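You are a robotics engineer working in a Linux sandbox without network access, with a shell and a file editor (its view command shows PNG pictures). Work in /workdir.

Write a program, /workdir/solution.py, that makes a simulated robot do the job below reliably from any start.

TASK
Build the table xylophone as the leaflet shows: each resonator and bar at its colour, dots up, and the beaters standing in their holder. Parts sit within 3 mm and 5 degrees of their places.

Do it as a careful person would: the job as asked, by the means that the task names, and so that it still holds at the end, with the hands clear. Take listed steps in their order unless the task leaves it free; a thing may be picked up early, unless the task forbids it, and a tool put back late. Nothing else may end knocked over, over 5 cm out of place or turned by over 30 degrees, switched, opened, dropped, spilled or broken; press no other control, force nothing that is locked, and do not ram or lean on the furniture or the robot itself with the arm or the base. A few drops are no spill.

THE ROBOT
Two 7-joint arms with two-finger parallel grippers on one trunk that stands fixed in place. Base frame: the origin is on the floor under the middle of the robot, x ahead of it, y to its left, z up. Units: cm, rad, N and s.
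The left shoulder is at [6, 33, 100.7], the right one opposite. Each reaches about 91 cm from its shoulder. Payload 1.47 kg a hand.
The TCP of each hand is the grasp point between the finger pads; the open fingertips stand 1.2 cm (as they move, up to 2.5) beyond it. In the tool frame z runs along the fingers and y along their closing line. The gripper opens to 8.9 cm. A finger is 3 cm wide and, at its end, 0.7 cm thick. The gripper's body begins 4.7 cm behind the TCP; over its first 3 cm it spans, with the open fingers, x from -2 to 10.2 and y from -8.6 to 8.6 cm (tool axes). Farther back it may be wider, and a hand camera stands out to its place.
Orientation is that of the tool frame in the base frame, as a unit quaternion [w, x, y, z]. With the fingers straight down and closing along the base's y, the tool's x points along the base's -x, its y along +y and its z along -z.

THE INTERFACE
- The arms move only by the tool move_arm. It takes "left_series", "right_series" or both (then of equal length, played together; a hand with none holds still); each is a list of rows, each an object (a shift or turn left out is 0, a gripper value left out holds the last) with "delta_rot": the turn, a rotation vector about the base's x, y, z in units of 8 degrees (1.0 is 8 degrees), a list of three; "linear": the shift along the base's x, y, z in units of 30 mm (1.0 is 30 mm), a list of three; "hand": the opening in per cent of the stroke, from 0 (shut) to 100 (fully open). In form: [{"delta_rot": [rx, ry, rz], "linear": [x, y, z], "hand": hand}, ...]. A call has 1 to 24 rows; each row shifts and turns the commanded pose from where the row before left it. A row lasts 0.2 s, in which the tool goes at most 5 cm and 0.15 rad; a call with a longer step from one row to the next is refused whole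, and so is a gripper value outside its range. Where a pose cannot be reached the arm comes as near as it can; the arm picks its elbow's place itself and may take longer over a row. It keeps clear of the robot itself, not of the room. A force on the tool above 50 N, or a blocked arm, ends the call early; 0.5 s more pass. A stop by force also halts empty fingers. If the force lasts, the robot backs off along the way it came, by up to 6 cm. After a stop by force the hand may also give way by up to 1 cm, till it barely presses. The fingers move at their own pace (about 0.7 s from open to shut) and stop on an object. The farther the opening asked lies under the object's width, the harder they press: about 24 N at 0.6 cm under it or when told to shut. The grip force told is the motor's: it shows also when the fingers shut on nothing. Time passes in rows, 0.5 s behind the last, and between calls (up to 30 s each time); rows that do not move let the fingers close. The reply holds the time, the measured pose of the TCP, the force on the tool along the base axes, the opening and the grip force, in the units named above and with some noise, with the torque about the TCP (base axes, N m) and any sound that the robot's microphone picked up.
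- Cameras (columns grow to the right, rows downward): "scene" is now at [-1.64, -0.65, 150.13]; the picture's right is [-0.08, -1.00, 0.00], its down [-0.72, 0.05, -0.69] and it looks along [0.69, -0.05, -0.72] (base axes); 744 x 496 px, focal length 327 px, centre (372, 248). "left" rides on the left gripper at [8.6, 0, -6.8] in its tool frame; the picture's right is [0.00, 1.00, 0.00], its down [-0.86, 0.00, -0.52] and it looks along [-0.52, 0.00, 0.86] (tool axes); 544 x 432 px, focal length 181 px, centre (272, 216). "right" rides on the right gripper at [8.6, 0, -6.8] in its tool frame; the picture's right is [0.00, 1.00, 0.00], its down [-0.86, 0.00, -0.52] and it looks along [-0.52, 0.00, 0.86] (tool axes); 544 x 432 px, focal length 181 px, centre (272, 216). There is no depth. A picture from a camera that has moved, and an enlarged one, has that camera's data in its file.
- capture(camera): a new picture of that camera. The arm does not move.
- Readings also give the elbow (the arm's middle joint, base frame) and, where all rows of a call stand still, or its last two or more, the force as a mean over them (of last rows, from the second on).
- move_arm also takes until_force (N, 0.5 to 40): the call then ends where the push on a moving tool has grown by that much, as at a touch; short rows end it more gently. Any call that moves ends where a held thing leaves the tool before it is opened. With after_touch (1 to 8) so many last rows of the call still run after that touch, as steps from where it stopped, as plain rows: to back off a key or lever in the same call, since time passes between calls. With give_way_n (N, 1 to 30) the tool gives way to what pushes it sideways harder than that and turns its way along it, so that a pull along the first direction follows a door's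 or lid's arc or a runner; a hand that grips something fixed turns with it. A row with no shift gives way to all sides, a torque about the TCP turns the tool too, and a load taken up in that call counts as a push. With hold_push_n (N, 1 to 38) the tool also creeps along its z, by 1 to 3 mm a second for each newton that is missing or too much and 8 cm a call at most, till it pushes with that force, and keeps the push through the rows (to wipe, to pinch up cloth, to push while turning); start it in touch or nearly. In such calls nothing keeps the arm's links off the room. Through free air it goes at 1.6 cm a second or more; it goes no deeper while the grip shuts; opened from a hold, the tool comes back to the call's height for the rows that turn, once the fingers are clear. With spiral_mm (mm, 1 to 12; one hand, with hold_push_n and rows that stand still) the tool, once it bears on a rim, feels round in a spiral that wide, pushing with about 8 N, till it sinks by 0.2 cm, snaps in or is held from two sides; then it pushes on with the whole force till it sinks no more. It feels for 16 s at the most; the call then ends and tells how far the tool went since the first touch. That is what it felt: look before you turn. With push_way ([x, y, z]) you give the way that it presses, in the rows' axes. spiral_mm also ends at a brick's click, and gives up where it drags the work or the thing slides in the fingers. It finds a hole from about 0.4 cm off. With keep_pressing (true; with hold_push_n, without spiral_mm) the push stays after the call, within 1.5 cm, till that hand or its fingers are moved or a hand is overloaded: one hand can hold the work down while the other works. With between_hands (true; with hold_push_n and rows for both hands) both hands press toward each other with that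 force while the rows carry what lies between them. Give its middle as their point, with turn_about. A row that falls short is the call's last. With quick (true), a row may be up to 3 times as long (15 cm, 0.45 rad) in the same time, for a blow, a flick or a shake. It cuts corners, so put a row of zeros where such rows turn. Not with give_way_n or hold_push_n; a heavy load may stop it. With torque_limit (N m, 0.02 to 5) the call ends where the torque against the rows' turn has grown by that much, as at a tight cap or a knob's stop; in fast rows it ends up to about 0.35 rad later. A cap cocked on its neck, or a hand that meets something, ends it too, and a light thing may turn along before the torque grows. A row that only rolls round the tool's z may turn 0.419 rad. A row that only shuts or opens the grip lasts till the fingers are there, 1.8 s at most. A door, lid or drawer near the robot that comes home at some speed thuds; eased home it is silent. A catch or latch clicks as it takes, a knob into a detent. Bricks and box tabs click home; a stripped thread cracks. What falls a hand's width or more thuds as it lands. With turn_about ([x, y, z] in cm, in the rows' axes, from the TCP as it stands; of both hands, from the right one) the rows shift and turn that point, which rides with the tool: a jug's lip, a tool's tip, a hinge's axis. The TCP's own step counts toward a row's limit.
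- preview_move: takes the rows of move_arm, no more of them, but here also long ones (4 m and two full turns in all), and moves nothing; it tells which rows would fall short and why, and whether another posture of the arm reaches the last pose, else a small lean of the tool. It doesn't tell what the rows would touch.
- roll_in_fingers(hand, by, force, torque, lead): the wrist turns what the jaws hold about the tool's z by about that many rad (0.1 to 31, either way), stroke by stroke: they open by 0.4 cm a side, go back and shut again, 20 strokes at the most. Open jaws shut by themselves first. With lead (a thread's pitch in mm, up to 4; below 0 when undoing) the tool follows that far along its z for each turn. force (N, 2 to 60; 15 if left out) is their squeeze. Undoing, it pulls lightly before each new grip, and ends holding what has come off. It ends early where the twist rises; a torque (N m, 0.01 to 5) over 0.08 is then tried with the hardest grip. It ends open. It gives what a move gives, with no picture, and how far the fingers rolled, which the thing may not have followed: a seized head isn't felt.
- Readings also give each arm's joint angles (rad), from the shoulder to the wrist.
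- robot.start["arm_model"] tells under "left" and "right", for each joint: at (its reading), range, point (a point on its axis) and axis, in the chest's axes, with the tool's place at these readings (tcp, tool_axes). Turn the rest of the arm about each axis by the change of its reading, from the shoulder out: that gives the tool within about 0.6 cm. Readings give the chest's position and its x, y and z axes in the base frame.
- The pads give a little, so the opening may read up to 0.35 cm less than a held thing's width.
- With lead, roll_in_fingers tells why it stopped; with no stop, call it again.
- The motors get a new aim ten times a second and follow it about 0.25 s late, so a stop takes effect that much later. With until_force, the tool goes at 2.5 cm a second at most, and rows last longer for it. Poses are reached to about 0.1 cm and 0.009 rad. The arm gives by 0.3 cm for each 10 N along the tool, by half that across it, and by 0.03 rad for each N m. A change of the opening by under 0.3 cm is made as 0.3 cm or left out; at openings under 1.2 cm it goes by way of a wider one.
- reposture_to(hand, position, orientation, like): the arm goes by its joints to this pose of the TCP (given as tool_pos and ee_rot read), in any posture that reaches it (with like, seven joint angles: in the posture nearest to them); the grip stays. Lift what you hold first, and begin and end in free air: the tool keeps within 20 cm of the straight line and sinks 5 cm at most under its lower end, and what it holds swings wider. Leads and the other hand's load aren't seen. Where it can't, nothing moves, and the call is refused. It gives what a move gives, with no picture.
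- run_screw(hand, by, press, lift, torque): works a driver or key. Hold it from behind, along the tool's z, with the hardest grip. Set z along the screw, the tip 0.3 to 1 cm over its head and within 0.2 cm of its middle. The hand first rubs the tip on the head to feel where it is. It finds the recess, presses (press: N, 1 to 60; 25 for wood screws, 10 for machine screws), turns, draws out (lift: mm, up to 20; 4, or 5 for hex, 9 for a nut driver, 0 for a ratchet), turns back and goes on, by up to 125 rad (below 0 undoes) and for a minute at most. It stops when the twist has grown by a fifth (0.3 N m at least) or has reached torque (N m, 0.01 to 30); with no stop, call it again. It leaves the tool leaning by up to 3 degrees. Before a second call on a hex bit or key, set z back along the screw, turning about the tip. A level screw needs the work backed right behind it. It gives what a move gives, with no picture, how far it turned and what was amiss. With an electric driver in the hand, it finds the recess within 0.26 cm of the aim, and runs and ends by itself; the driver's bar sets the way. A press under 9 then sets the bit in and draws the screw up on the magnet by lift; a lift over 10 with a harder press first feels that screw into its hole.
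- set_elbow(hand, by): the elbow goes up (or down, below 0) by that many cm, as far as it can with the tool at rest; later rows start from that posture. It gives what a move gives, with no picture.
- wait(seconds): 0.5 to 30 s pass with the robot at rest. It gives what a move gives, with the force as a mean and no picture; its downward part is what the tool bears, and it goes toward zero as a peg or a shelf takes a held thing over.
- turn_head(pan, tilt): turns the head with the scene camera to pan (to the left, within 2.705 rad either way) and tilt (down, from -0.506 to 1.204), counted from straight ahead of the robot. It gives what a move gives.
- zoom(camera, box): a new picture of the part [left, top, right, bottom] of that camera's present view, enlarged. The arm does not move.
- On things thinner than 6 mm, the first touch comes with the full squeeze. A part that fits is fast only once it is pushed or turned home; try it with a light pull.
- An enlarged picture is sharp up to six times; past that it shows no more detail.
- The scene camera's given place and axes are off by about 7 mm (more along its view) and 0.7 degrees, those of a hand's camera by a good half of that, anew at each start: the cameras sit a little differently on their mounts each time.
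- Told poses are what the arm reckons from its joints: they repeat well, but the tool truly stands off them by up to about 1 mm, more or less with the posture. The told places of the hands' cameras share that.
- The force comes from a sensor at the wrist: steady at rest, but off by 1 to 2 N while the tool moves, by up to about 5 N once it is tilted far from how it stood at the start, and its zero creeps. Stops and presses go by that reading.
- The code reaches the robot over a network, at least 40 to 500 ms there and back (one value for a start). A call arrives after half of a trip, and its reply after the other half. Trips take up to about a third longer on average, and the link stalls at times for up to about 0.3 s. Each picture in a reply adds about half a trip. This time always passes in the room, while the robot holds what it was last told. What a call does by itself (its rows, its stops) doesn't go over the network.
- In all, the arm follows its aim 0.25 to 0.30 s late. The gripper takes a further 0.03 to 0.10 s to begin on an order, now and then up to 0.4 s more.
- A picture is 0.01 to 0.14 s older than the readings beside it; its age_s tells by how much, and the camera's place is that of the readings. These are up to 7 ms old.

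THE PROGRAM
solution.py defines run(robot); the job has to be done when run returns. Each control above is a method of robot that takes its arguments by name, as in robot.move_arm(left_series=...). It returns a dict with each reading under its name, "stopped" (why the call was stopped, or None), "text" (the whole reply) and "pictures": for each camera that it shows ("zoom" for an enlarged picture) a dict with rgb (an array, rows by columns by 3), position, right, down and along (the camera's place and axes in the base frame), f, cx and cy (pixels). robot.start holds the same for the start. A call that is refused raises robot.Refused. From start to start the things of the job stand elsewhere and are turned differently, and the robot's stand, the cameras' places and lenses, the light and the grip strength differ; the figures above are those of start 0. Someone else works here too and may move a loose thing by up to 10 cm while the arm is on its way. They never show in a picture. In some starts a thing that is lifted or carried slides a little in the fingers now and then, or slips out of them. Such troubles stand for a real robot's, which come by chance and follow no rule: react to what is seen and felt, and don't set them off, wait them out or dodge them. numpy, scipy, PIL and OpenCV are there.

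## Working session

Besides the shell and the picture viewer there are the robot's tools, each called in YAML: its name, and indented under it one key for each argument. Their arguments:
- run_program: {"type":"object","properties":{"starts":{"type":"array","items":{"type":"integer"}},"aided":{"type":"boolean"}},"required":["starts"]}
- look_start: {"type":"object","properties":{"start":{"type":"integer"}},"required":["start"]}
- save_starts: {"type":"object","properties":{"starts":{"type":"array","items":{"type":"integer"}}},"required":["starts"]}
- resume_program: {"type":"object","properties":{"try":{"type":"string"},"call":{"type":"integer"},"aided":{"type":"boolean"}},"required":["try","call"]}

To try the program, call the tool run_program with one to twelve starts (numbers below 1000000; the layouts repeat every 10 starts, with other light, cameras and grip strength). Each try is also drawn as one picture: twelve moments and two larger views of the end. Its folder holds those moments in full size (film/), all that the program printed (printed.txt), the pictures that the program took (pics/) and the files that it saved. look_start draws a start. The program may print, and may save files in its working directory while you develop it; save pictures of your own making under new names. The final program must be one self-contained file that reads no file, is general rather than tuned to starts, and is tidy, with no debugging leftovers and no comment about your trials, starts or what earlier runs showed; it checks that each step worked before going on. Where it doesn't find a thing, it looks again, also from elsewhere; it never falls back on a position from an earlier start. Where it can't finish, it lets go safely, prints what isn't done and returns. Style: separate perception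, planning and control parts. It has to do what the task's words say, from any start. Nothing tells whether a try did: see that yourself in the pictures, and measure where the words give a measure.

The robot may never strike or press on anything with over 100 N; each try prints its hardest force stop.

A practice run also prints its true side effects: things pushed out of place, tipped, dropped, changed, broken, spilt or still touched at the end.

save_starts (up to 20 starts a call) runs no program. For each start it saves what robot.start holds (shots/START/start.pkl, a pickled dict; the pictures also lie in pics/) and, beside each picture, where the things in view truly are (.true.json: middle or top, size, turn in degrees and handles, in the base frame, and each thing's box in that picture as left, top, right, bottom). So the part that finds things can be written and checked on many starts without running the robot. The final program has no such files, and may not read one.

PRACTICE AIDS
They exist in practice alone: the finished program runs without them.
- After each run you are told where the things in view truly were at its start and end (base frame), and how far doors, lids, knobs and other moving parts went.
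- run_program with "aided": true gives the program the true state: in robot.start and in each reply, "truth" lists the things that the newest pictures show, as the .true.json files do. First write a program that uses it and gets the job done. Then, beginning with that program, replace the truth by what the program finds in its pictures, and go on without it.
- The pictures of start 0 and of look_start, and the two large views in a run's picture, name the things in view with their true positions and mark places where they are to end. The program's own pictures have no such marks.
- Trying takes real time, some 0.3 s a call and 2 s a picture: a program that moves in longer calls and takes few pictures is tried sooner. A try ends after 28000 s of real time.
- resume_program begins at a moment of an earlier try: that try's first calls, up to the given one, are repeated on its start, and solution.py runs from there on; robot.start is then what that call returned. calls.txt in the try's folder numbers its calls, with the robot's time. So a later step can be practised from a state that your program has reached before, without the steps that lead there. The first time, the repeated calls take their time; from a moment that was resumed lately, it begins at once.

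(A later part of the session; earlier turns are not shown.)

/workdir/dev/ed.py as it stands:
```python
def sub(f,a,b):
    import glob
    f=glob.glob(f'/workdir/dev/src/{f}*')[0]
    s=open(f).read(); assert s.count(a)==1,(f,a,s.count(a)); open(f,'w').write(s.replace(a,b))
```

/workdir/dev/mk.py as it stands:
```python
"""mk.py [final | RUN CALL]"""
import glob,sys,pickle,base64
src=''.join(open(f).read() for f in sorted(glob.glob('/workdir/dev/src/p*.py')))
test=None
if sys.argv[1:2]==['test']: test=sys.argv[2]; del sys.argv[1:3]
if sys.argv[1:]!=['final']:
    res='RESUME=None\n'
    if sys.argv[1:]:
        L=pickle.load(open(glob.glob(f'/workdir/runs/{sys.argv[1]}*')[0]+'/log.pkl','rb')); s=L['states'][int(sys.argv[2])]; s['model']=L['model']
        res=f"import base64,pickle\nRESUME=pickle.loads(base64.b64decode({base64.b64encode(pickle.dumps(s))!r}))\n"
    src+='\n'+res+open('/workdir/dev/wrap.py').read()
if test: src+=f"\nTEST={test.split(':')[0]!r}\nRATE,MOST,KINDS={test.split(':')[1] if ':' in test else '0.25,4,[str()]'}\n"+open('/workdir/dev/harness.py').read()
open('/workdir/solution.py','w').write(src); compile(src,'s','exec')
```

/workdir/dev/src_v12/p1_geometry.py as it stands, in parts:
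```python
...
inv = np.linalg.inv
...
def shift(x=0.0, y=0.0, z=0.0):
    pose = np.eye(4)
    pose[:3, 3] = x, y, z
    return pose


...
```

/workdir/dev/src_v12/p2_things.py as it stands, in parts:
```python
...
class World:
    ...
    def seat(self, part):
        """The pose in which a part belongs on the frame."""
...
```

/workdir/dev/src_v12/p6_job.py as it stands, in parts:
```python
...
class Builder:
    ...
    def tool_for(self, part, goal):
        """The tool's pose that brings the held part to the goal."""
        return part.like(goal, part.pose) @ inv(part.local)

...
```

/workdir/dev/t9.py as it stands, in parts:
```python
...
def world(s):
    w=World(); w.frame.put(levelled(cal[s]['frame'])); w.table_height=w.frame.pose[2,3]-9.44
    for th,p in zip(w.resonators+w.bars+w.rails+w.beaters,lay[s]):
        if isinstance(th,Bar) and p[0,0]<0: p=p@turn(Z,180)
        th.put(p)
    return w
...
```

```bash
cd /workdir/dev; PYTHONPATH=. python3 - <<'E'
from ed import sub
sub('p2', '''        return frame.pose @ local
''', '''        return frame.pose @ local

    def likely_seat(self, part):
        """Where to aim a part: a bar's pins tend to stand off their places as those of its seated neighbours do."""
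        bars = [bar for bar in self.bars if bar in self.seated and part in self.bars]
        neighbours = sorted(bars, key=lambda bar: abs(bar.index - part.index))[:2]
        return self.seat(part) @ shift(y=sum(0.35 * (inv(self.seat(bar)) @ bar.pose)[1, 3] for bar in neighbours))
''')
sub('p6', '''            seated = self.tool_for(part, world.seat(part))
''', '''            seated = self.tool_for(part, world.likely_seat(part))
''')
E
awk 'length>120' src/p*; python3 mk.py; tail -c 300 src/p2*; cat src/p4*
```

```text
ghbours do."""
        bars = [bar for bar in self.bars if bar in self.seated and part in self.bars]
        neighbours = sorted(bars, key=lambda bar: abs(bar.index - part.index))[:2]
        return self.seat(part) @ shift(y=sum(0.35 * (inv(self.seat(bar)) @ bar.pose)[1, 3] for bar in neighbours))


# ======================================================================================
# Planning
# ======================================================================================

HANDS, STROKE = ("left", "right"), 8.9
READY_X, READY_HEIGHT, USUAL_TABLE_HEIGHT = 60.0, 32.0, 75.0


def pointing(azimuth, pitch):
    """The tool pitched forward from straight down, its camera on top and its fingers level."""
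    return turn(Z, azimuth) @ turn(Y, -pitch) @ turn(X, 180)


def above(tool, height):
    """The tool drawn up by a height, along the faces of its finger pads."""
    way = Z - tool[2, 1] * tool[:3, 1]
    return shift(*way * height / way[2]) @ tool


class Chain:
    """The kinematics of one arm. Like the robot, it follows a path with the least joint motion."""

    LONGEST_STRETCH, TOOL_LENGTH, WRIST_OFFSET = 63.6, 24.7, 7.6

    def __init__(self, model, chest):
        self.axes, self.points = unit(np.array(model["axis"], float)), np.array(model["point"]) + chest
        self.zero, self.limits = np.array(model["at"]), np.array(model["range"])
        self.tool = shift(*np.add(model["tcp"], chest))
        self.tool[:3, :3] = Rotation.from_matrix(np.transpose(model["tool_axes"])).as_matrix()
        self.shoulder = self.points[0]

    def forward(self, joints):
        """The tool's pose, and each joint's axis and a point on it."""
        rotation, offset, axes, points = np.eye(3), np.zeros(3), [], []
        for axis, point, angle in zip(self.axes, self.points, joints - self.zero):
            axes.append(rotation @ axis)
            points.append(rotation @ point + offset)
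            rotation = rotation @ cv2.Rodrigues(axis * angle)[0]
            offset = points[-1] - rotation @ point
        pose = shift(*offset)
        pose[:3, :3] = rotation
        return pose @ self.tool, np.array(axes), np.array(points)

    def solve(self, joints, target, rounds):
        """Joints near the given ones that reach the target, with the points of the arm; or None."""
        for _ in range(rounds):
            pose, axes, points = self.forward(joints)
            error = np.r_[target[:3, 3] - pose[:3, 3], 25 * cv2.Rodrigues(target[:3, :3] @ pose[:3, :3].T)[0].ravel()]
            if norm(error) < 0.05:
                return joints, points
            jacobian = np.c_[np.cross(axes, pose[:3, 3] - points), 25 * axes].T
            step = jacobian.T @ np.linalg.solve(jacobian @ jacobian.T + 0.3 * np.eye(6), error)
            joints = joints + step * min(1, 0.5 / np.abs(step).max())
        return None

    def strain(self, poses):
        """How uncomfortable each pose of the tool is; infinite where it is of no use."""
        reach, fingers = poses[..., :3, 3] - self.shoulder, poses[..., :3, 2]
        along = (reach * fingers).sum(axis=-1)
        across = norm(reach - along[..., None] * fingers, axis=-1)
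        stretch = np.hypot(along - self.TOOL_LENGTH, across - self.WRIST_OFFSET)
        slant = norm(fingers[..., :2], axis=-1) - (fingers[..., :2] * unit(reach[..., :2])).sum(axis=-1)
        roll = np.abs(poses[..., 2, 1])
        usable = (stretch < self.LONGEST_STRETCH) & (slant < 1.0) & (fingers[..., 2] < -0.3) & (roll < 0.45)
        return np.where(usable, np.maximum(stretch - 59, 0) ** 2 / 25 + 1.5 * slant + roll, np.inf)

    def postures(self, pose):
        """Some postures with the elbow up that reach the pose."""
        found = []
        wrists = ((0, 0.5), (0, -0.5), (1.2, 0.6), (-1.2, 0.6))
        for (swing, elbow), (roll, bend) in product(((0.3, 0), (0.7, -0.7), (-0.1, 0.7), (-1.0, 1.2)), wrists):
            seed = np.array([swing, 0.6, elbow, 1.6, roll, bend, -roll])
            relative = inv(self.forward(seed)[0]) @ pose
            seed[6] += np.arctan2(relative[1, 0] - relative[0, 1], relative[0, 0] + relative[1, 1]) * self._roll_sign()
            solved = self.solve(seed, pose, 30)
            if solved:
                joints = np.where(self.limits[:, 1] > np.pi, solved[0], (solved[0] + np.pi) % (2 * np.pi) - np.pi)
                if all(np.abs(joints - other).max() > 0.25 for other in found):
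                    found.append(joints)
        return found

    def _roll_sign(self):
        return np.sign(self.axes[6] @ self.tool[:3, 2])

    def follow(self, joints, poses, obstacles):
        """How awkward it is to follow the poses from these joints, and the joints at each; or None."""
        track, arms = [], []
        for pose in poses:
            solved = self.solve(joints, pose, 8)
            if not solved or np.abs(solved[0] - joints).max() > 0.6:
                return None
            joints, points = solved
            if np.minimum(joints - self.limits[:, 0], self.limits[:, 1] - joints).min() < 0.12:
                return None
            track.append(joints)
            arms.append(points)
        track, arms = np.array(track), np.array(arms)
        elbows, wrists = arms[:, 3], arms[:, 4]
        forearms = np.concatenate([wrists + share * (elbows - wrists) for share in (0, 0.2, 0.5, 1)])
        room = obstacles.distance(forearms, 12).min() - 6.5
        inward = (np.sign(self.shoulder[1]) * (self.shoulder[1] - elbows[:, 1])).max()
        if room < 0 or inward > 22 or track[:, 5].min() < -1.3:
            return None
        margin = np.minimum(track - self.limits[:, 0], self.limits[:, 1] - track).min()
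        steps = np.abs(np.diff(track, axis=0, prepend=track[:1]))
        bend = np.hypot(track[:, 1], track[:, 5]).min()
        cost = (np.exp(-margin / 0.25) + np.exp(-bend / 0.2) + 0.5 * np.exp(-room / 1.5)
                + 2 * steps.max() + 0.03 * steps.sum()
                + 0.03 * max(inward - 5, 0) + 0.03 * max(self.shoulder[2] - elbows[:, 2].min(), 0))
        return cost, track

    def posture_for(self, waypoints, obstacles):
        """The best joints at the first waypoint for following them all; or None.

        Small differences grow where the upper arm passes upright, so the postures beside it must do too.
        """
        poses = poses_along(waypoints, 3.0, 6.0)
        backwards = [self.follow(joints, poses[::-1], obstacles) for joints in self.postures(poses[-1])]
        starts = [track[-1] for _, track in filter(None, backwards)] + self.postures(poses[0])
        forwards = [self.follow(joints, poses, obstacles) for joints in starts]
        swivel = np.array([0.15, 0, -0.15, 0, 0, 0, 0])
        for _, track in sorted(filter(None, forwards), key=lambda option: option[0]):
            if all(self.follow(track[0] + side * swivel, poses, obstacles) for side in (-1, 1)):
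                return track[0]
        return None


# The tool's pose in the part's frame, the part's width there, and the openings worth trying.
Grasp = namedtuple("Grasp", "pose width openings cost")


def grasp_at(corner, pitch, width, plays, cost, rest=np.eye(4)):
    """The grasp that puts the lowest corner of the fingers at a point, while the part is in the given pose."""
    pose = shift(*corner) @ pointing(0, pitch) @ shift(np.copysign(1.5, pitch), 0, -finger_tip(width))
    return Grasp(inv(rest) @ pose, width, [round(min(width + play, STROKE), 1) for play in plays], cost)


def resonator_grasps(part):
    """By the collar when it stands or lies, by the tube when it is overturned, or by both its ends."""
    width, plays = 2 * part.RADIUS, (1.5, 0.9, 0.45)
    standing = [grasp_at(((pitch - 45) / 100, 0, -1.2), pitch, width, plays, abs(pitch - 50) / 50)
                for pitch in (50, 58, 42, 34, 26, 66)]
    lying = [grasp_at((pitch / 30 - 1.5 + 0.65 * way, 0, 0.8), pitch, width, plays, 0.5 + abs(pitch - 50) / 100,
                      turn(Z, 90 - 90 * way) @ part.rests[1])
             for way, pitches in ((1, (55, 45, 20, 0)), (-1, (40, 20, 0))) for pitch in pitches]
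    overturned = [grasp_at((x, 0, part.length - 2.2), pitch, 2 * part.TUBE, (2.2, 1.5), 0.5, part.rests[2])
                  for x, pitch in ((-0.5, 58), (-0.3, 65), (1.1, -20), (1.0, -30))]
    endwise = [grasp_at((-1.5, part.length / 2, -depth), 0, part.length, (1.5, 0.7), 1.5 - depth, turn(X, 90))
               for depth in (0.6, 0.0)]
    return standing + lying + overturned + endwise


def rail_grasps(part):
    """By two neighbouring pins, whether these point up, towards the hand or away from it."""
    ways = [(0.4, part.FELT + 0.3, pitch, abs(pitch - 58) / 20, np.eye(4)) for pitch in (58, 52, 63)]
    ways += [(x, 0.22, pitch, 2.0, turn(Z, yaw) @ part.rests[1])
             for x, pitch, yaw in ((-2.6, 65, 0), (-2.8, 59, 0), (2.2, 0, 180), (2.2, 4, 180))]
    width = part.PIN_SPACING + 2 * part.PIN
    return [grasp_at((x, pins * part.PIN_SPACING, z), pitch, width, (1.6, 0.8), cost + 2 * abs(pins), rest)
            for x, z, pitch, cost, rest in ways for pins in (0, -1, 1)]


def bar_grasps(part):
    """Across it, with the hand over any of its four long faces."""
    flat, on_edge = (2 * part.HALF_WIDTH, (1.3, 0.8, 0.36)), (part.THICKNESS, (2.0, 1.3, 0.8))
    return [grasp_at((-back, 0, -0.2), pitch, *(on_edge if roll % 180 else flat), abs(pitch - 56) / 25 + back ** 2 / 25,
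                     turn(X, roll) @ shift(z=part.THICKNESS / 2))
            for roll in (0, 90, 180, 270) for pitch in (56, 62, 66, 48, 38, 25)
            for back in np.arange(0, min(part.half_length - 1.5, 8), 1.5)]


def beater_grasps(part):
    """By the stick, with the fingertips as low as the things about it allow."""
    rest = part.rests[0]
    return [grasp_at((down, 0, floor), pitch, 2 * part.STICK, (2.4, 1.6, 0.9),
                     abs(pitch - 42) / 40 + abs(down - 8) / 15 + 2 * (floor - 0.2), rest)
            for pitch in (42, 52, 30) for down in (8.0, 5.5, 3.2) for floor in (0.2, 0.4, 0.58, 0.76)]


GRASPS = {Resonator: resonator_grasps, Rail: rail_grasps, Bar: bar_grasps, Beater: beater_grasps}


@lru_cache(maxsize=None)
def hand_skin(width):
    fingers, rest = gripper(width)
    return (np.concatenate([skin(solid, 0.6) for solid in fingers]),
            np.concatenate([skin(solid, 1.7) for solid in rest]))


def hand_room(obstacles, pose, width):
    """The hand's distance from the obstacles beyond the least that is allowed."""
    fingers, rest = hand_skin(round(width, 1))
    room = obstacles.distance(moved(pose, fingers), 2.5).min() + 0.03
    return room if room < 0 else min(room, obstacles.distance(moved(pose, rest), 3.0).min() - 0.35)


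def is_free(obstacles, waypoints, spacing, width, room, load=None, load_room=0.0):
    """Whether the hand, and the points of its load, keep their room all along the way."""
    return all(hand_room(obstacles, pose, width) > room
               and (load is None or obstacles.distance(moved(pose, load), 2).min() > load_room)
               for pose in poses_along(waypoints, spacing, 6.0)[1:])


def route(obstacles, start, end, width, lifts, load=None):
    """The lowest free way up, across and down, as waypoints; or None.

    lifts are the least at both ends. Where something overhangs the start, the way leads back first.
    """
    off, over = above(start, lifts[0]), above(end, lifts[1])
    if not (is_free(obstacles, [start, off], 1.2, width, 0) and is_free(obstacles, [end, over], 1.2, width, 0)):
        return None
    for way in ([off], [off, shift(-5) @ off]):
        for height in np.arange(min(off[2, 3], over[2, 3]), 122, 1.5):
            first, last = (above(pose, max(0, height - pose[2, 3])) for pose in (way[-1], over))
            if is_free(obstacles, [first, last], 2.0, width, 1.0, load, 1.4):
                if all(is_free(obstacles, leg, 1.2, width, 0, load, -0.15) for leg in (way + [first], [over, last])):
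                    return [start] + way * (len(way) > 1) + [first, last, end]
                break
    return None


def release_for(obstacles, pose, grasp, drop):
    """The least height above a pose, with the opening, at which the hand can let go; or None."""
    for height in np.arange(0.1, drop + 0.01, 0.3):
        for opening in grasp.openings:
            room = hand_room(obstacles, above(pose, height), opening)
            if room > (0 if opening == grasp.openings[-1] else 0.25):
                return height, opening, room
    return None


def ready_above(pose, table_height):
    """A pose high above and short of everything, in which the arm may change its posture."""
    return shift(min(READY_X - pose[0, 3], 0), 0, table_height + READY_HEIGHT - pose[2, 3]) @ pose


def way_out(world, pose, width):
    """Waypoints that take an empty hand from a pose to a ready pose."""
    obstacles, ready = world.obstacles(), ready_above(pose, world.table_height)
    routes = (route(obstacles, pose @ shift(z=-back), ready, width, (3.0, 0)) for back in (0, 4, 8))
    return next(filter(None, routes), [above(pose, 12), ready])


def viewpoints(frame_pose, side):
    """Two quite different poses from which a hand (side 1: the left) sees the whole frame."""
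    x, y, z = frame_pose[:3, 3]
    return [shift(x - 9, y + 14 * side, z + 15) @ pointing(-35 * side, 40),
            shift(x - 8, y + 3 * side, z + 13) @ pointing(-20 * side, 45) @ turn(Z, -45 * side)]


def search_poses(table_height, side):
    """Poses from which a hand (side 1: the left) sees its half of the table, also behind things."""
    return [shift(x, y * side, table_height + 24) @ pointing(azimuth * side, pitch)
            for x, y, azimuth, pitch in ((58, 8, -10, 35), (62, 40, 0, 40), (76, 34, -10, 55))]


def seat_viewpoint(world, part):
    """The nearer hand, and a pose from which it sees a part's seat."""
    x, y, _ = world.seat(part)[:3, 3]
    back = 14 if isinstance(part, Beater) else 8
    return HANDS[int(y < 0)], shift(x - back, y, world.table_height + 25) @ pointing(0, 50)


def stray_viewpoints(world, point):
    """The nearer hand, and two poses from which it sees a point from different sides."""
    spot = shift(np.clip(point[0], 56, 85), point[1], world.table_height + 26)
    return HANDS[int(point[1] < 0)], [spot @ turn(Z, azimuth) @ shift(-18) @ pointing(0, 50) for azimuth in (-40, 40)]


def lookout(world, part, hover, eye):
    """The tool's pose from which to aim: for a beater, one that shows its tip clear of other wood."""
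    if isinstance(part, Beater):
        others, tip = Solids(world.solids([part], 0.6)), moved(part.local, part.mating_points())
        for offset in sorted(lattice(0, np.arange(-7, 1), (0, 2, 4)), key=norm):
            pose = shift(*offset) @ hover
            if not others.hide(moved(pose, eye), moved(pose, 3 * tip - 2 * eye))[0]:
                return pose
    return hover


def next_offset(misses):
    """The sideways offset from the aim that is likeliest to find the seat, after those that missed it."""
    offsets = lattice(np.linspace(-0.5, 0.5, 21), np.linspace(-0.5, 0.5, 21), 0)
    odds = np.exp(-norm(offsets, axis=1) / 0.15)
    for miss in misses:
        odds *= 1 - 0.85 * np.exp(-(norm((offsets - miss)[:, :2], axis=1) / 0.11) ** 2)
    return offsets[odds.argmax()]


# approach: from the ready pose to where the hand looks at the part; carry: from the grasp to the release.
Plan = namedtuple("Plan", "cost hand part grasp opening joints approach carry spot dragged", defaults=[False])
Option = namedtuple("Option", "cost pose opening")


class Planner:
    """Plans the moves of one part while all the others stay where they are."""

    def __init__(self, world, chains, part, failed=(), ahead=False):
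        self.world, self.chains, self.part = world, chains, part
        self.failed = [(plan.hand, plan.carry[0], plan.carry[-1]) for plan in failed if plan.part is part]
        self.obstacles, self.grasps = world.obstacles([part], ahead), GRASPS[type(part)](part)
        self.points = np.concatenate([skin(solid, 1.0) for solid in part.solids])
        twists = np.array([turn(Z, twist) for twist in part.twists])
        self.tools = twists @ np.array([grasp.pose for grasp in self.grasps])[:, None]
        self.known = {}

    def _pick(self, tool, grasp):
        for opening in grasp.openings:
            room = hand_room(self.obstacles, tool, opening)
            if room > 0.12:
                return Option(0.7 * np.exp(-room / 0.3) + 0.3 * np.exp(grasp.width - opening), tool, opening)
        return None

    def _place(self, tool, grasp, drop):
        release = release_for(self.obstacles, tool, grasp, drop)
        if not release:
            return None
        height, opening, room = release
        return Option(0.25 * height + 0.3 * np.exp(-room / 0.3), above(tool, height), opening)

    def _options(self, hand, index, pose, drop=None):
        """The few most comfortable ways to take the part at a pose or, given a drop, to leave it."""
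        key = hand, index, pose.tobytes(), drop
            tools, grasp = pose @ self.tools[index], self.grasps[index]
            strains, self.known[key] = self.chains[hand].strain(tools), []
            for strain, tool in sorted(zip(strains, tools), key=lambda pair: pair[0]):
                if strain == np.inf or len(self.known[key]) == 5:
                    break
                option = self._pick(tool, grasp) if drop is None else self._place(tool, grasp, drop)
                if option:
                    self.known[key].append(option._replace(cost=option.cost + strain))

    def _strains(self, pose):
        """For each hand and grasp, the least strain of holding the part in a pose."""
        return np.array([self.chains[hand].strain(pose @ self.tools).min(axis=1) for hand in HANDS])

    def _bounds(self, start, goal):
        """For each hand and grasp, a lower bound on the cost of a transfer from reach alone."""
        return [grasp.cost for grasp in self.grasps] + self._strains(start) + self._strains(goal)

    def _pick_costs(self):
        """For each hand and grasp, the least cost of taking the part where it lies."""
        def least(hand, index):
            return min((option.cost for option in self._options(hand, index, self.part.pose)), default=np.inf)

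        return np.array([[grasp.cost + least(hand, index) for index, grasp in enumerate(self.grasps)]
                         for hand in HANDS])

    def _pairings(self, start, goal, drop, limit):
        """The ways to take the part at the start and let it go at the goal, cheapest first."""
        bounds, found = self._bounds(start, goal), []
        for bound, (side, index) in sorted(zip(bounds.ravel(), np.ndindex(bounds.shape))) + [(limit, (0, 0))]:
            found.sort(key=lambda pairing: pairing[0])
            while found and found[0][0] < min(bound + 0.6, limit):
                yield found.pop(0)
            if bound >= limit:
                return
            hand, grasp = HANDS[side], self.grasps[index]
            for pick in self._options(hand, index, start):
                for place in self._options(hand, index, goal, drop):
                    swing = gap_between(pick.pose, place.pose)[1]
                    found.append((grasp.cost + pick.cost + place.cost + swing / 300, hand, grasp, pick, place))

    def _way_in(self, hand, start, carry, opening):
        """The posture and the approach for a carry that begins with the part at the start; or None."""
        lift = max(9.0, moved(start, self.points)[:, 2].max() + 6.0 - carry[0][2, 3])
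        approach = route(self.obstacles, ready_above(carry[0], self.world.table_height), carry[0], opening, (0, lift))
        joints = approach and self.chains[hand].posture_for(approach + carry[1:], self.obstacles)
        return None if joints is None else (joints, approach[:-1] + [above(carry[0], lift)])

    def transfer(self, start, spot=None, limit=10.0):
        """A plan that takes the part from the start to its seat, or to a spot on the table; or None."""
        part, tried = self.part, []
        goal, entry, drop = (self.world.seat(part), part.entry, part.drop) if spot is None else (spot, 0.0, 0.15)
        for cost, hand, grasp, pick, place in self._pairings(start, goal, drop, limit):
            if any(hand == other and gap_between(pick.pose, a)[1] + gap_between(place.pose, b)[1] < 15
                   and gap_between(pick.pose, a)[0] < 1 for other, a, b in tried + self.failed):
                continue
            tried.append((hand, pick.pose, place.pose))
            load = moved(inv(grasp.pose), self.points)
            carry = route(self.obstacles, pick.pose, place.pose, grasp.width, (2.0, entry + 1.5), load)
            if carry and (way_in := self._way_in(hand, start, carry, pick.opening)):
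                return Plan(cost, hand, part, grasp, pick.opening, *way_in, carry, spot)
            if len(tried) > 14:
                break
        return None

    def spots(self, area):
        """Resting poses within the area (a polygon), each with the room that it has about it."""
        shape = np.concatenate([skin(solid, 2.5) for solid in self.part.solids])
        places = lattice(np.arange(50, 80, 2.5), np.arange(-42, 43, 6), self.world.table_height)
        others, found = Solids(self.world.solids([self.part])), []
        for place, lay in product(places, self.part.halfway if self.part.overturned() else self.part.lays):
            spot = shift(*place - moved(lay, shape).mean(axis=0) * (1, 1, 0)) @ lay
            points = moved(spot, shape)
            ends = points[np.r_[points[:, :2].argmin(axis=0), points[:, :2].argmax(axis=0)], :2]
            inside = min(cv2.pointPolygonTest(area, tuple(end), True) for end in ends)
            if inside > -0.5:
                found.append((spot, others.distance(points, min(inside + 2.5, 5.0)).min()))
        return [(spot, room) for spot, room in found if room > 2.0]

    def by_way_of_table(self, area, limit, onward=None):
        """A plan that lays the part on a spot from which this or an onward planner gets it to its seat; or None."""
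        start, seat, onward, picks = self.part.pose, self.world.seat(self.part), onward or self, self._pick_costs()
        ranked = [((picks + self._strains(spot)).min() + min(self._bounds(spot, seat).min(), 20) + 3 / room, spot)
                  for spot, room in self.spots(area) if gap_between(spot, start) > (1.0, 0)]
        for bound, spot in sorted(ranked, key=lambda option: option[0])[:20]:
            if bound < np.inf and (self.part.overturned() or onward.transfer(spot, limit=limit)):
                if plan := self.transfer(start, spot, limit):
                    return plan
        return None

    def aside(self, area, crowd):
        """A plan that lays the part on a roomy spot, well away from a crowd of solids; or None."""
        start, picks = self.part.pose, self._pick_costs()
        ranked = [((picks + self._strains(spot)).min() + 6 / room, spot) for spot, room in self.spots(area)
                  if crowd.distance(moved(spot, self.points), 8.0).min() > 7.0]
        ranked.sort(key=lambda option: option[0])
        plans = (self.transfer(start, spot) for bound, spot in ranked[:10] if bound < np.inf)
        return next(filter(None, plans), None)

    def _slides(self, area):
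        """The shifts along the table that give the part clearly more room, the best first."""
        start, others, found = self.part.pose, Solids(self.world.solids([self.part])), []

        def room_and_depth(offset):
            middle = moved(start, self.part.middle) + offset
            return (others.distance(moved(start, self.points) + offset, 2.5).min(),
                    min(cv2.pointPolygonTest(area, tuple(middle[:2]), True), 4.0))

        first_room, first_depth = room_and_depth(0)
        for angle in heading(start[:3, 0]) + np.arange(0, 360, 15):
            for offset in np.outer(np.arange(1, 21), turn(Z, angle)[:3, 0]):
                room, depth = room_and_depth(offset)
                if room < min(first_room, 0.3) - 0.1 or depth < first_depth - 3:
                    break
                found.append((0.06 * norm(offset) - room - 0.1 * depth, room, offset))
        return [offset for _, room, offset in sorted(found, key=lambda slide: slide[0]) if room > first_room + 0.5]

    def drag(self, area):
        """A plan that draws a low part clear of its neighbours, with the shut fingers on its top; or None."""
        part, middle = self.part, moved(self.part.pose, self.part.middle)
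        points, everything = moved(part.pose, self.points), self.world.obstacles()
        top = points[norm((points - middle)[:, :2], axis=1) < 1.2, 2].max()
        slides = self._slides(area)[:6] if top < self.world.table_height + 3.8 else []
        tools = [shift(*middle[:2], top) @ turn(Z, azimuth) @ grasp_at((0, 0, 0), pitch, 0, (), 0).pose
                 for azimuth in range(-90, 91, 15) for pitch in (50, 35, 62)]
        tools = [tool for tool in tools if hand_room(everything, above(tool, 0.4), 0) > 0.1]
        for offset in slides:
            strokes = [np.array([tool, shift(*offset) @ tool]) for tool in tools]
            options = [(self.chains[hand].strain(stroke).sum(), hand, list(stroke))
                       for hand in HANDS for stroke in strokes]
            for cost, hand, stroke in sorted(options, key=lambda option: option[0])[:8]:
                clear = cost < np.inf and is_free(self.obstacles, stroke, 1.2, 0, 0)
                if clear and (way_in := self._way_in(hand, part.pose, stroke, 0)):
                    grasp = Grasp(inv(part.pose) @ stroke[0], 0, [0], 0)
                    return Plan(cost, hand, part, grasp, 0, *way_in, stroke, shift(*offset) @ part.pose, dragged=True)
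        return None


def plan_next(world, chains, parts, area, failed):
    """A plan that moves one of the parts, if need be in a way that has failed before, or else makes room."""
    plan = plan_move(world, chains, parts, area, failed)
    if failed and not plan:
        plan = plan_move(world, chains, parts, area, [])
    return plan or plan_room(world, chains, parts, area, failed)


def plan_move(world, chains, parts, area, failed):
    """A plan for one of the parts, or None: an easy way before an awkward one, straight before roundabout."""
    planners = [Planner(world, chains, part, failed) for part in parts]
    for planner in planners:
        troublesome = planner.part.leaning(world.table_height) or len(planner.failed) > 2
        if troublesome and (plan := planner.by_way_of_table(area, 10.0)):
            return plan
    for limit in (2.6, 10.0):
        for planner in planners:
            if plan := planner.transfer(planner.part.pose, limit=limit):
                return plan
        for planner in planners:
            if plan := planner.by_way_of_table(area, limit + 0.6):
                return plan
    return None


def plan_ahead(world, chains, part, area):
    """A plan that moves a part which will be hard to get at once the bars overhang the table; or None."""
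    now, later = Planner(world, chains, part), Planner(world, chains, part, ahead=True)
    if later.transfer(part.pose, limit=1.5):
        return None
    return now.by_way_of_table(area, 3.2, later) or now.by_way_of_table(area, 10.0, later)


def plan_room(world, chains, parts, area, failed):
    """A plan that drags one of the parts clear, or takes their nearest neighbour out of the way; or None."""
    for part in parts:
        failed_drags = sum(plan.dragged for plan in failed if plan.part is part)
        if failed_drags < 3 and (plan := Planner(world, chains, part).drag(area)):
            return plan
    crowd = Solids([solid for part in parts for solid in posed(part.pose, part.solids)])
    planners = [Planner(world, chains, other) for other in world.loose() if other not in parts]
    gaps = [crowd.distance(moved(planner.part.pose, planner.points), 6.0).min() for planner in planners]
    for gap, planner in sorted(zip(gaps, planners), key=lambda pair: pair[0]):
        plan = gap < 6.0 and planner.aside(area, crowd)
        if plan:
            return plan
    return None
```

run_program:
  starts: [117,119,115,127,129,110,113,116]

```text
start 117: the program ran to its end; ended at 943 s after 505 calls; force stops 0; side effects: none; picture: runs/038_start117/film.png
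truly, at the start (base frame, cm): xylophone frame middle [78.7, 0.9, 79.4], turned -90.0 degrees; pin rail middle [52.2, -3.1, 76.0], turned -89.0 degrees; pin rail middle [58.3, -0.3, 76.0], turned -94.0 degrees; red resonator middle [58.2, -32.8, 78.1], turned 84.0 degrees; red dot bar middle [74.6, 26.2, 74.7], turned -92.0 degrees; orange resonator middle [55.6, 33.0, 77.6], turned 81.0 degrees; orange dot bar middle [77.3, -38.6, 74.7], turned -96.0 degrees; yellow resonator middle [54.7, -44.7, 77.2], turned 96.0 degrees; yellow dot bar middle [71.6, 38.3, 74.7], turned -99.0 degrees; green resonator middle [57.0, 45.4, 77.1], turned 65.0 degrees; green dot bar middle [73.2, -25.8, 74.7], turned -87.0 degrees; teal resonator middle [60.6, -25.0, 76.7], turned 83.0 degrees; teal dot bar middle [74.3, -49.0, 74.7], turned -82.0 degrees; blue resonator middle [58.1, 39.0, 76.4], turned 115.0 degrees; blue dot bar middle [75.0, 32.1, 74.7], turned -90.0 degrees; purple resonator middle [64.1, -39.4, 76.2], turned 87.0 degrees
truly, at the end (base frame, cm): xylophone frame middle [78.7, 0.9, 79.4], turned -90.0 degrees; pin rail middle [83.4, 2.8, 85.4], turned -93.0 degrees; pin rail middle [74.0, 2.8, 85.4], turned -87.0 degrees; red resonator middle [78.8, 17.6, 80.7], turned 107.0 degrees; red dot bar middle [78.7, 17.4, 86.2], turned -91.0 degrees; orange resonator middle [78.8, 13.2, 81.2], turned 81.0 degrees; orange dot bar middle [78.8, 13.2, 86.2], turned -90.0 degrees; yellow resonator middle [78.7, 8.9, 81.6], turned 139.0 degrees; yellow dot bar middle [78.7, 9.1, 86.2], turned -90.0 degrees; green resonator middle [78.8, 4.7, 81.7], turned 43.0 degrees; green dot bar middle [78.7, 5.0, 86.2], turned -90.0 degrees; teal resonator middle [78.7, 0.7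, 82.1], turned 107.0 degrees; teal dot bar middle [78.7, 0.8, 86.2], turned -90.0 degrees; blue resonator middle [78.7, -3.6, 82.4], turned 68.0 degrees; blue dot bar middle [78.6, -3.4, 86.2], turned -90.0 degrees; purple dot bar middle [78.7, -7.6, 86.2], turned -90.0 degrees
The xylophone is built.

start 119: the program ran to its end; ended at 925 s after 536 calls; force stops 0; side effects: none; picture: runs/038_start119/film.png
truly, at the start (base frame, cm): xylophone frame middle [82.7, 0.5, 79.4], turned -80.0 degrees; pin rail middle [53.9, 0.5, 76.0], turned -83.0 degrees; pin rail middle [60.4, -3.9, 76.0], turned -91.0 degrees; red resonator middle [56.9, -31.4, 78.1], turned 105.0 degrees; red dot bar middle [75.0, 25.9, 74.7], turned -90.0 degrees; orange resonator middle [56.5, 33.0, 77.6], turned 82.0 degrees; orange dot bar middle [74.2, -38.6, 74.7], turned -85.0 degrees; yellow resonator middle [54.2, -44.7, 77.2], turned 79.0 degrees; yellow dot bar middle [76.0, 38.3, 74.7], turned -93.0 degrees; green resonator middle [63.0, 31.0, 77.1], turned 91.0 degrees; green dot bar middle [73.7, -26.1, 74.7], turned -84.0 degrees; teal resonator middle [54.5, -22.7, 76.7], turned 70.0 degrees; teal dot bar middle [73.6, -48.2, 74.7], turned -82.0 degrees; blue resonator middle [53.3, 39.3, 76.4], turned 93.0 degrees; blue dot bar middle [75.9, 32.0, 74.7], turned -86.0 degrees; purple resonator middle [53.5, -37.8, 76.2], turned 115.0 degrees
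truly, at the end (base frame, cm): xylophone frame middle [82.7, 0.5, 79.4], turned -80.0 degrees; pin rail middle [87.0, 3.1, 85.4], turned -83.0 degrees; pin rail middle [77.7, 1.5, 85.4], turned -77.0 degrees; red resonator middle [79.9, 16.8, 80.7], turned 125.0 degrees; red dot bar middle [79.8, 16.8, 86.2], turned -80.0 degrees; orange dot bar middle [80.4, 12.8, 86.2], turned -80.0 degrees; yellow dot bar middle [81.2, 8.6, 86.2], turned -80.0 degrees; green resonator middle [82.1, 4.3, 81.7], turned 80.0 degrees; green dot bar middle [81.9, 4.5, 86.2], turned -80.0 degrees; teal resonator middle [82.7, 0.2, 82.1], turned 69.0 degrees; teal dot bar middle [82.7, 0.4, 86.2], turned -80.0 degrees; blue resonator middle [83.4, -4.0, 82.4], turned 61.0 degrees; blue dot bar middle [83.3, -3.8, 86.2], turned -80.0 degrees; purple resonator middle [84.2, -8.0, 82.6], turned 119.0 degrees; purple dot bar middle [84.1, -7.9, 86.2], turned -80.0 degrees; pink resonator middle [84.9, -12.2, 82.8], turned 66.0 degrees
The xylophone is built.

start 115: the program ran to its end; ended at 1572 s after 847 calls; force stops 0; side effects: none; picture: runs/038_start115/film.png
truly, at the start (base frame, cm): xylophone frame middle [77.4, -0.8, 79.4], turned -90.0 degrees; pin rail middle [55.1, -0.6, 76.0], turned -87.0 degrees; pin rail middle [61.6, 0.5, 76.0], turned -90.0 degrees; red resonator middle [53.3, -28.4, 78.1], turned 100.0 degrees; red dot bar middle [78.0, 26.3, 74.7], turned -94.0 degrees; orange resonator middle [62.2, 31.6, 77.6], turned 84.0 degrees; orange dot bar middle [77.4, -37.1, 74.7], turned -91.0 degrees; yellow resonator middle [58.5, -48.9, 77.2], turned 89.0 degrees; yellow dot bar middle [82.0, 38.3, 74.7], turned -97.0 degrees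; green resonator middle [57.0, 49.1, 77.1], turned 63.0 degrees; green dot bar middle [74.4, -25.9, 74.7], turned -88.0 degrees; teal resonator middle [63.0, -32.6, 76.7], turned 114.0 degrees; teal dot bar middle [73.4, -47.0, 74.7], turned -102.0 degrees; blue resonator middle [53.0, 29.6, 76.4], turned 85.0 degrees; blue dot bar middle [77.4, 32.0, 74.7], turned -90.0 degrees; purple resonator middle [56.0, -38.2, 76.2], turned 90.0 degrees
truly, at the end (base frame, cm): xylophone frame middle [77.4, -0.8, 79.4], turned -90.0 degrees; pin rail middle [82.1, 1.1, 85.4], turned -93.0 degrees; pin rail middle [72.6, 1.1, 85.4], turned -87.0 degrees; red resonator middle [77.3, 15.8, 80.7], turned 122.0 degrees; red dot bar middle [77.2, 15.9, 86.2], turned -90.0 degrees; orange resonator middle [77.3, 11.5, 81.2], turned 93.0 degrees; orange dot bar middle [77.2, 11.6, 86.2], turned -89.0 degrees; yellow resonator middle [77.3, 7.4, 81.6], turned 147.0 degrees; yellow dot bar middle [77.2, 7.5, 86.2], turned -90.0 degrees; green resonator middle [77.3, 3.2, 81.7], turned 38.0 degrees; green dot bar middle [77.3, 3.3, 86.2], turned -90.0 degrees; teal dot bar middle [77.3, -0.9, 86.2], turned -90.0 degrees; blue dot bar middle [77.3, -5.1, 86.2], turned -89.0 degrees; purple resonator middle [77.4, -9.3, 82.6], turned 107.0 degrees; purple dot bar middle [77.3, -9.4, 86.2], turned -89.0 degrees; pink resonator middle [77.4, -13.6, 82.8], turned 79.0 degrees
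Trying again: the left arm didn't get through: stopped in row 3 (left hand): the held thing left the tool; the commanded pose is now the measured one.
Trying again: the left arm didn't get through: out of reach.
Trying again: the blue resonator doesn't go in.
Trying again: the beater 2 doesn't go in.
The xylophone is built.

start 127: the program ran to its end; ended at 963 s after 573 calls; force stops 0; side effects: none; picture: runs/038_start127/film.png
truly, at the start (base frame, cm): xylophone frame middle [78.7, 1.0, 79.4], turned -90.0 degrees; pin rail middle [52.2, -3.0, 76.0], turned -89.0 degrees; pin rail middle [58.3, -0.3, 76.0], turned -94.0 degrees; red resonator middle [58.2, -32.8, 78.1], turned 84.0 degrees; red dot bar middle [74.6, 26.3, 74.7], turned -92.0 degrees; orange resonator middle [55.6, 33.0, 77.6], turned 81.0 degrees; orange dot bar middle [77.3, -38.5, 74.7], turned -96.0 degrees; yellow resonator middle [54.7, -44.7, 77.2], turned 96.0 degrees; yellow dot bar middle [71.6, 38.4, 74.7], turned -99.0 degrees; green resonator middle [57.0, 45.4, 77.1], turned 65.0 degrees; green dot bar middle [73.2, -25.8, 74.7], turned -87.0 degrees; teal resonator middle [60.6, -25.0, 76.7], turned 83.0 degrees; teal dot bar middle [74.3, -49.0, 74.7], turned -82.0 degrees; blue resonator middle [58.1, 39.0, 76.4], turned 115.0 degrees; blue dot bar middle [75.0, 32.1, 74.7], turned -90.0 degrees; purple resonator middle [64.1, -39.4, 76.2], turned 87.0 degrees
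truly, at the end (base frame, cm): xylophone frame middle [78.7, 1.0, 79.4], turned -90.0 degrees; pin rail middle [83.5, 2.8, 85.4], turned -93.0 degrees; pin rail middle [74.0, 2.8, 85.4], turned -87.0 degrees; red resonator middle [78.8, 17.4, 80.7], turned 111.0 degrees; red dot bar middle [78.8, 17.5, 86.2], turned -90.0 degrees; orange resonator middle [78.7, 13.3, 81.2], turned 69.0 degrees; orange dot bar middle [78.8, 13.4, 86.2], turned -90.0 degrees; yellow resonator middle [78.7, 9.0, 81.6], turned 144.0 degrees; yellow dot bar middle [78.7, 9.2, 86.2], turned -90.0 degrees; green resonator middle [78.7, 4.9, 81.7], turned 37.0 degrees; green dot bar middle [78.8, 5.0, 86.2], turned -90.0 degrees; teal resonator middle [78.7, 0.6, 82.1], turned 80.0 degrees; teal dot bar middle [78.8, 0.8, 86.2], turned -90.0 degrees; blue resonator middle [78.7, -3.5, 82.4], turned 65.0 degrees; blue dot bar middle [78.6, -3.4, 86.2], turned -90.0 degrees; purple dot bar middle [78.6, -7.6, 86.2], turned -90.0 degrees
Trying again: the right arm didn't get through: stopped in row 3 (right hand): the held thing left the tool; the commanded pose is now the measured one.
Trying again: the left arm didn't get through: stopped in row 3 (left hand): the held thing left the tool; the commanded pose is now the measured one.
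Trying again: things aren't where they were.
The xylophone is built.

start 129: the program ran to its end; ended at 881 s after 526 calls; force stops 0; side effects: none; picture: runs/038_start129/film.png
truly, at the start (base frame, cm): xylophone frame middle [82.7, 0.5, 79.4], turned -80.0 degrees; pin rail middle [53.9, 0.5, 76.0], turned -83.0 degrees; pin rail middle [60.4, -3.9, 76.0], turned -91.0 degrees; red resonator middle [56.9, -31.4, 78.1], turned 105.0 degrees; red dot bar middle [75.0, 25.9, 74.7], turned -90.0 degrees; orange resonator middle [56.5, 33.0, 77.6], turned 82.0 degrees; orange dot bar middle [74.2, -38.6, 74.7], turned -85.0 degrees; yellow resonator middle [54.2, -44.7, 77.2], turned 79.0 degrees; yellow dot bar middle [76.0, 38.3, 74.7], turned -93.0 degrees; green resonator middle [63.0, 31.0, 77.1], turned 91.0 degrees; green dot bar middle [73.7, -26.1, 74.7], turned -84.0 degrees; teal resonator middle [54.5, -22.7, 76.7], turned 70.0 degrees; teal dot bar middle [73.6, -48.2, 74.7], turned -82.0 degrees; blue resonator middle [53.3, 39.3, 76.4], turned 93.0 degrees; blue dot bar middle [75.9, 32.0, 74.7], turned -86.0 degrees; purple resonator middle [53.5, -37.8, 76.2], turned 115.0 degrees
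truly, at the end (base frame, cm): xylophone frame middle [82.7, 0.5, 79.4], turned -80.0 degrees; pin rail middle [87.0, 3.1, 85.4], turned -83.0 degrees; pin rail middle [77.7, 1.5, 85.4], turned -77.0 degrees; red resonator middle [79.7, 16.8, 80.7], turned 124.0 degrees; red dot bar middle [79.8, 16.8, 86.2], turned -80.0 degrees; orange dot bar middle [80.5, 12.8, 86.2], turned -80.0 degrees; yellow resonator middle [81.2, 8.6, 81.6], turned 118.0 degrees; yellow dot bar middle [81.2, 8.6, 86.2], turned -80.0 degrees; green resonator middle [82.0, 4.3, 81.7], turned 77.0 degrees; green dot bar middle [82.0, 4.5, 86.2], turned -80.0 degrees; teal resonator middle [82.8, 0.2, 82.1], turned 75.0 degrees; teal dot bar middle [82.7, 0.4, 86.2], turned -80.0 degrees; blue resonator middle [83.4, -3.9, 82.4], turned 64.0 degrees; blue dot bar middle [83.3, -3.8, 86.2], turned -80.0 degrees; purple resonator middle [84.2, -8.0, 82.6], turned 149.0 degrees; purple dot bar middle [84.1, -7.9, 86.2], turned -80.0 degrees
The xylophone is built.

start 110: the program ran to its end; ended at 916 s after 567 calls; force stops 0; side effects: none; picture: runs/038_start110/film.png
truly, at the start (base frame, cm): xylophone frame middle [81.9, 0.4, 79.4], turned -91.0 degrees; pin rail middle [53.0, -5.2, 76.0], turned -92.0 degrees; pin rail middle [60.4, 3.5, 76.0], turned -87.0 degrees; red resonator middle [58.8, -32.7, 78.1], turned 87.0 degrees; red dot bar middle [77.4, 26.3, 74.7], turned -92.0 degrees; orange resonator middle [55.8, 32.2, 77.6], turned 85.0 degrees; orange dot bar middle [73.3, -38.4, 74.7], turned -93.0 degrees; yellow resonator middle [56.7, -43.7, 77.2], turned 75.0 degrees; yellow dot bar middle [73.2, 39.3, 74.7], turned -90.0 degrees; green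 resonator middle [69.9, 52.3, 77.1], turned 105.0 degrees; green dot bar middle [73.6, -25.9, 74.7], turned -95.0 degrees; teal resonator middle [60.0, -24.2, 76.7], turned 120.0 degrees; teal dot bar middle [76.2, -46.1, 74.7], turned -104.0 degrees; blue resonator middle [60.7, 40.1, 76.4], turned 91.0 degrees; blue dot bar middle [72.4, 34.0, 74.7], turned -94.0 degrees; purple resonator middle [53.5, -32.7, 76.2], turned 93.0 degrees
truly, at the end (base frame, cm): xylophone frame middle [81.9, 0.4, 79.4], turned -91.0 degrees; pin rail middle [86.7, 2.1, 85.4], turned -94.0 degrees; pin rail middle [77.2, 2.3, 85.4], turned -88.0 degrees; red resonator middle [82.3, 16.8, 80.7], turned 114.0 degrees; red dot bar middle [82.3, 17.0, 86.2], turned -91.0 degrees; orange resonator middle [82.1, 12.6, 81.2], turned 89.0 degrees; orange dot bar middle [82.2, 12.8, 86.2], turned -91.0 degrees; yellow dot bar middle [82.0, 8.4, 86.2], turned -91.0 degrees; green resonator middle [82.0, 4.4, 81.7], turned 78.0 degrees; green dot bar middle [82.0, 4.5, 86.2], turned -91.0 degrees; teal resonator middle [82.0, 0.2, 82.1], turned 117.0 degrees; teal dot bar middle [81.9, 0.3, 86.2], turned -91.0 degrees; blue resonator middle [81.8, -4.1, 82.4], turned 69.0 degrees; blue dot bar middle [81.9, -3.9, 86.2], turned -91.0 degrees; purple dot bar middle [81.7, -8.1, 86.2], turned -91.0 degrees; pink resonator middle [81.7, -12.6, 82.8], turned 91.0 degrees
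Trying again: things aren't where they were.
Trying again: things aren't where they were.
The xylophone is built.

start 113: the program ran to its end; ended at 917 s after 558 calls; force stops 0; side effects: none; picture: runs/038_start113/film.png
truly, at the start (base frame, cm): xylophone frame middle [78.9, -0.8, 79.4], turned -85.0 degrees; pin rail middle [56.2, 0.0, 76.0], turned -89.0 degrees; pin rail middle [60.4, 0.0, 76.0], turned -88.0 degrees; red resonator middle [57.8, -32.7, 78.1], turned 76.0 degrees; red dot bar middle [73.1, 26.6, 74.7], turned -94.0 degrees; orange resonator middle [67.0, 33.4, 77.6], turned 94.0 degrees; orange dot bar middle [77.6, -38.9, 74.7], turned -91.0 degrees; yellow resonator middle [60.1, -48.2, 77.2], turned 114.0 degrees; yellow dot bar middle [72.7, 38.3, 74.7], turned -90.0 degrees; green resonator middle [53.2, 36.8, 77.1], turned 102.0 degrees; green dot bar middle [75.0, -26.4, 74.7], turned -86.0 degrees; teal resonator middle [61.3, -26.3, 76.7], turned 101.0 degrees; teal dot bar middle [75.9, -45.0, 74.7], turned -96.0 degrees; blue resonator middle [57.7, 42.7, 76.4], turned 73.0 degrees; blue dot bar middle [83.5, 33.0, 74.7], turned -89.0 degrees; purple resonator middle [61.8, -39.7, 76.2], turned 61.0 degrees
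truly, at the end (base frame, cm): xylophone frame middle [78.9, -0.8, 79.4], turned -85.0 degrees; pin rail middle [74.1, 0.6, 85.4], turned -82.0 degrees; pin rail middle [83.5, 1.4, 85.4], turned -88.0 degrees; red resonator middle [77.4, 15.6, 80.7], turned 96.0 degrees; red dot bar middle [77.4, 15.8, 86.2], turned -85.0 degrees; orange resonator middle [77.9, 11.3, 81.2], turned 72.0 degrees; orange dot bar middle [77.9, 11.6, 86.2], turned -85.0 degrees; yellow resonator middle [78.2, 7.3, 81.6], turned 164.0 degrees; yellow dot bar middle [78.2, 7.4, 86.2], turned -85.0 degrees; green resonator middle [78.6, 3.1, 81.7], turned 61.0 degrees; green dot bar middle [78.5, 3.2, 86.2], turned -85.0 degrees; teal resonator middle [79.0, -1.1, 82.1], turned 104.0 degrees; teal dot bar middle [78.9, -0.9, 86.2], turned -85.0 degrees; blue resonator middle [79.4, -5.2, 82.4], turned 26.0 degrees; blue dot bar middle [79.3, -5.2, 86.2], turned -84.0 degrees; purple resonator middle [79.8, -9.4, 82.6], turned 94.0 degrees
Trying again: things aren't where they were.
Trying again: the left arm didn't get through: out of reach.
The xylophone is built.

start 116: the program ran to its end; ended at 896 s after 515 calls; force stops 0; side effects: none; picture: runs/038_start116/film.png
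truly, at the start (base frame, cm): xylophone frame middle [78.8, -0.6, 79.4], turned -88.0 degrees; pin rail middle [56.4, 2.7, 76.0], turned -89.0 degrees; pin rail middle [61.3, -0.1, 76.0], turned -91.0 degrees; red resonator middle [56.9, -31.1, 78.1], turned 91.0 degrees; red dot bar middle [75.8, 27.1, 74.7], turned -88.0 degrees; orange resonator middle [60.2, 31.4, 77.6], turned 93.0 degrees; orange dot bar middle [76.6, -38.6, 74.7], turned -90.0 degrees; yellow resonator middle [71.1, -53.0, 77.2], turned 75.0 degrees; yellow dot bar middle [75.8, 38.1, 74.7], turned -82.0 degrees; green resonator middle [58.8, 44.5, 77.1], turned 100.0 degrees; green dot bar middle [78.0, -26.4, 74.7], turned -93.0 degrees; teal resonator middle [56.2, -20.4, 76.7], turned 108.0 degrees; teal dot bar middle [77.8, -44.7, 74.7], turned -84.0 degrees; blue resonator middle [61.3, 39.1, 76.4], turned 85.0 degrees; blue dot bar middle [75.0, 32.1, 74.7], turned -90.0 degrees; purple resonator middle [65.1, -45.1, 76.2], turned 78.0 degrees
truly, at the end (base frame, cm): xylophone frame middle [78.8, -0.6, 79.4], turned -88.0 degrees; pin rail middle [83.5, 1.4, 85.4], turned -91.0 degrees; pin rail middle [74.0, 1.2, 85.4], turned -85.0 degrees; red resonator middle [78.2, 16.0, 80.7], turned 122.0 degrees; red dot bar middle [78.3, 16.0, 86.2], turned -88.0 degrees; orange resonator middle [78.5, 11.8, 81.2], turned 69.0 degrees; orange dot bar middle [78.5, 11.8, 86.2], turned -88.0 degrees; yellow resonator middle [78.6, 7.6, 81.6], turned 124.0 degrees; yellow dot bar middle [78.6, 7.6, 86.2], turned -89.0 degrees; green resonator middle [78.7, 3.4, 81.7], turned 62.0 degrees; green dot bar middle [78.6, 3.5, 86.2], turned -88.0 degrees; teal resonator middle [78.7, -0.8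, 82.1], turned 131.0 degrees; teal dot bar middle [78.8, -0.7, 86.2], turned -88.0 degrees; blue resonator middle [78.8, -5.1, 82.4], turned 39.0 degrees; blue dot bar middle [79.0, -4.9, 86.2], turned -88.0 degrees; purple resonator middle [79.1, -9.2, 82.6], turned 105.0 degrees
The xylophone is built.
```

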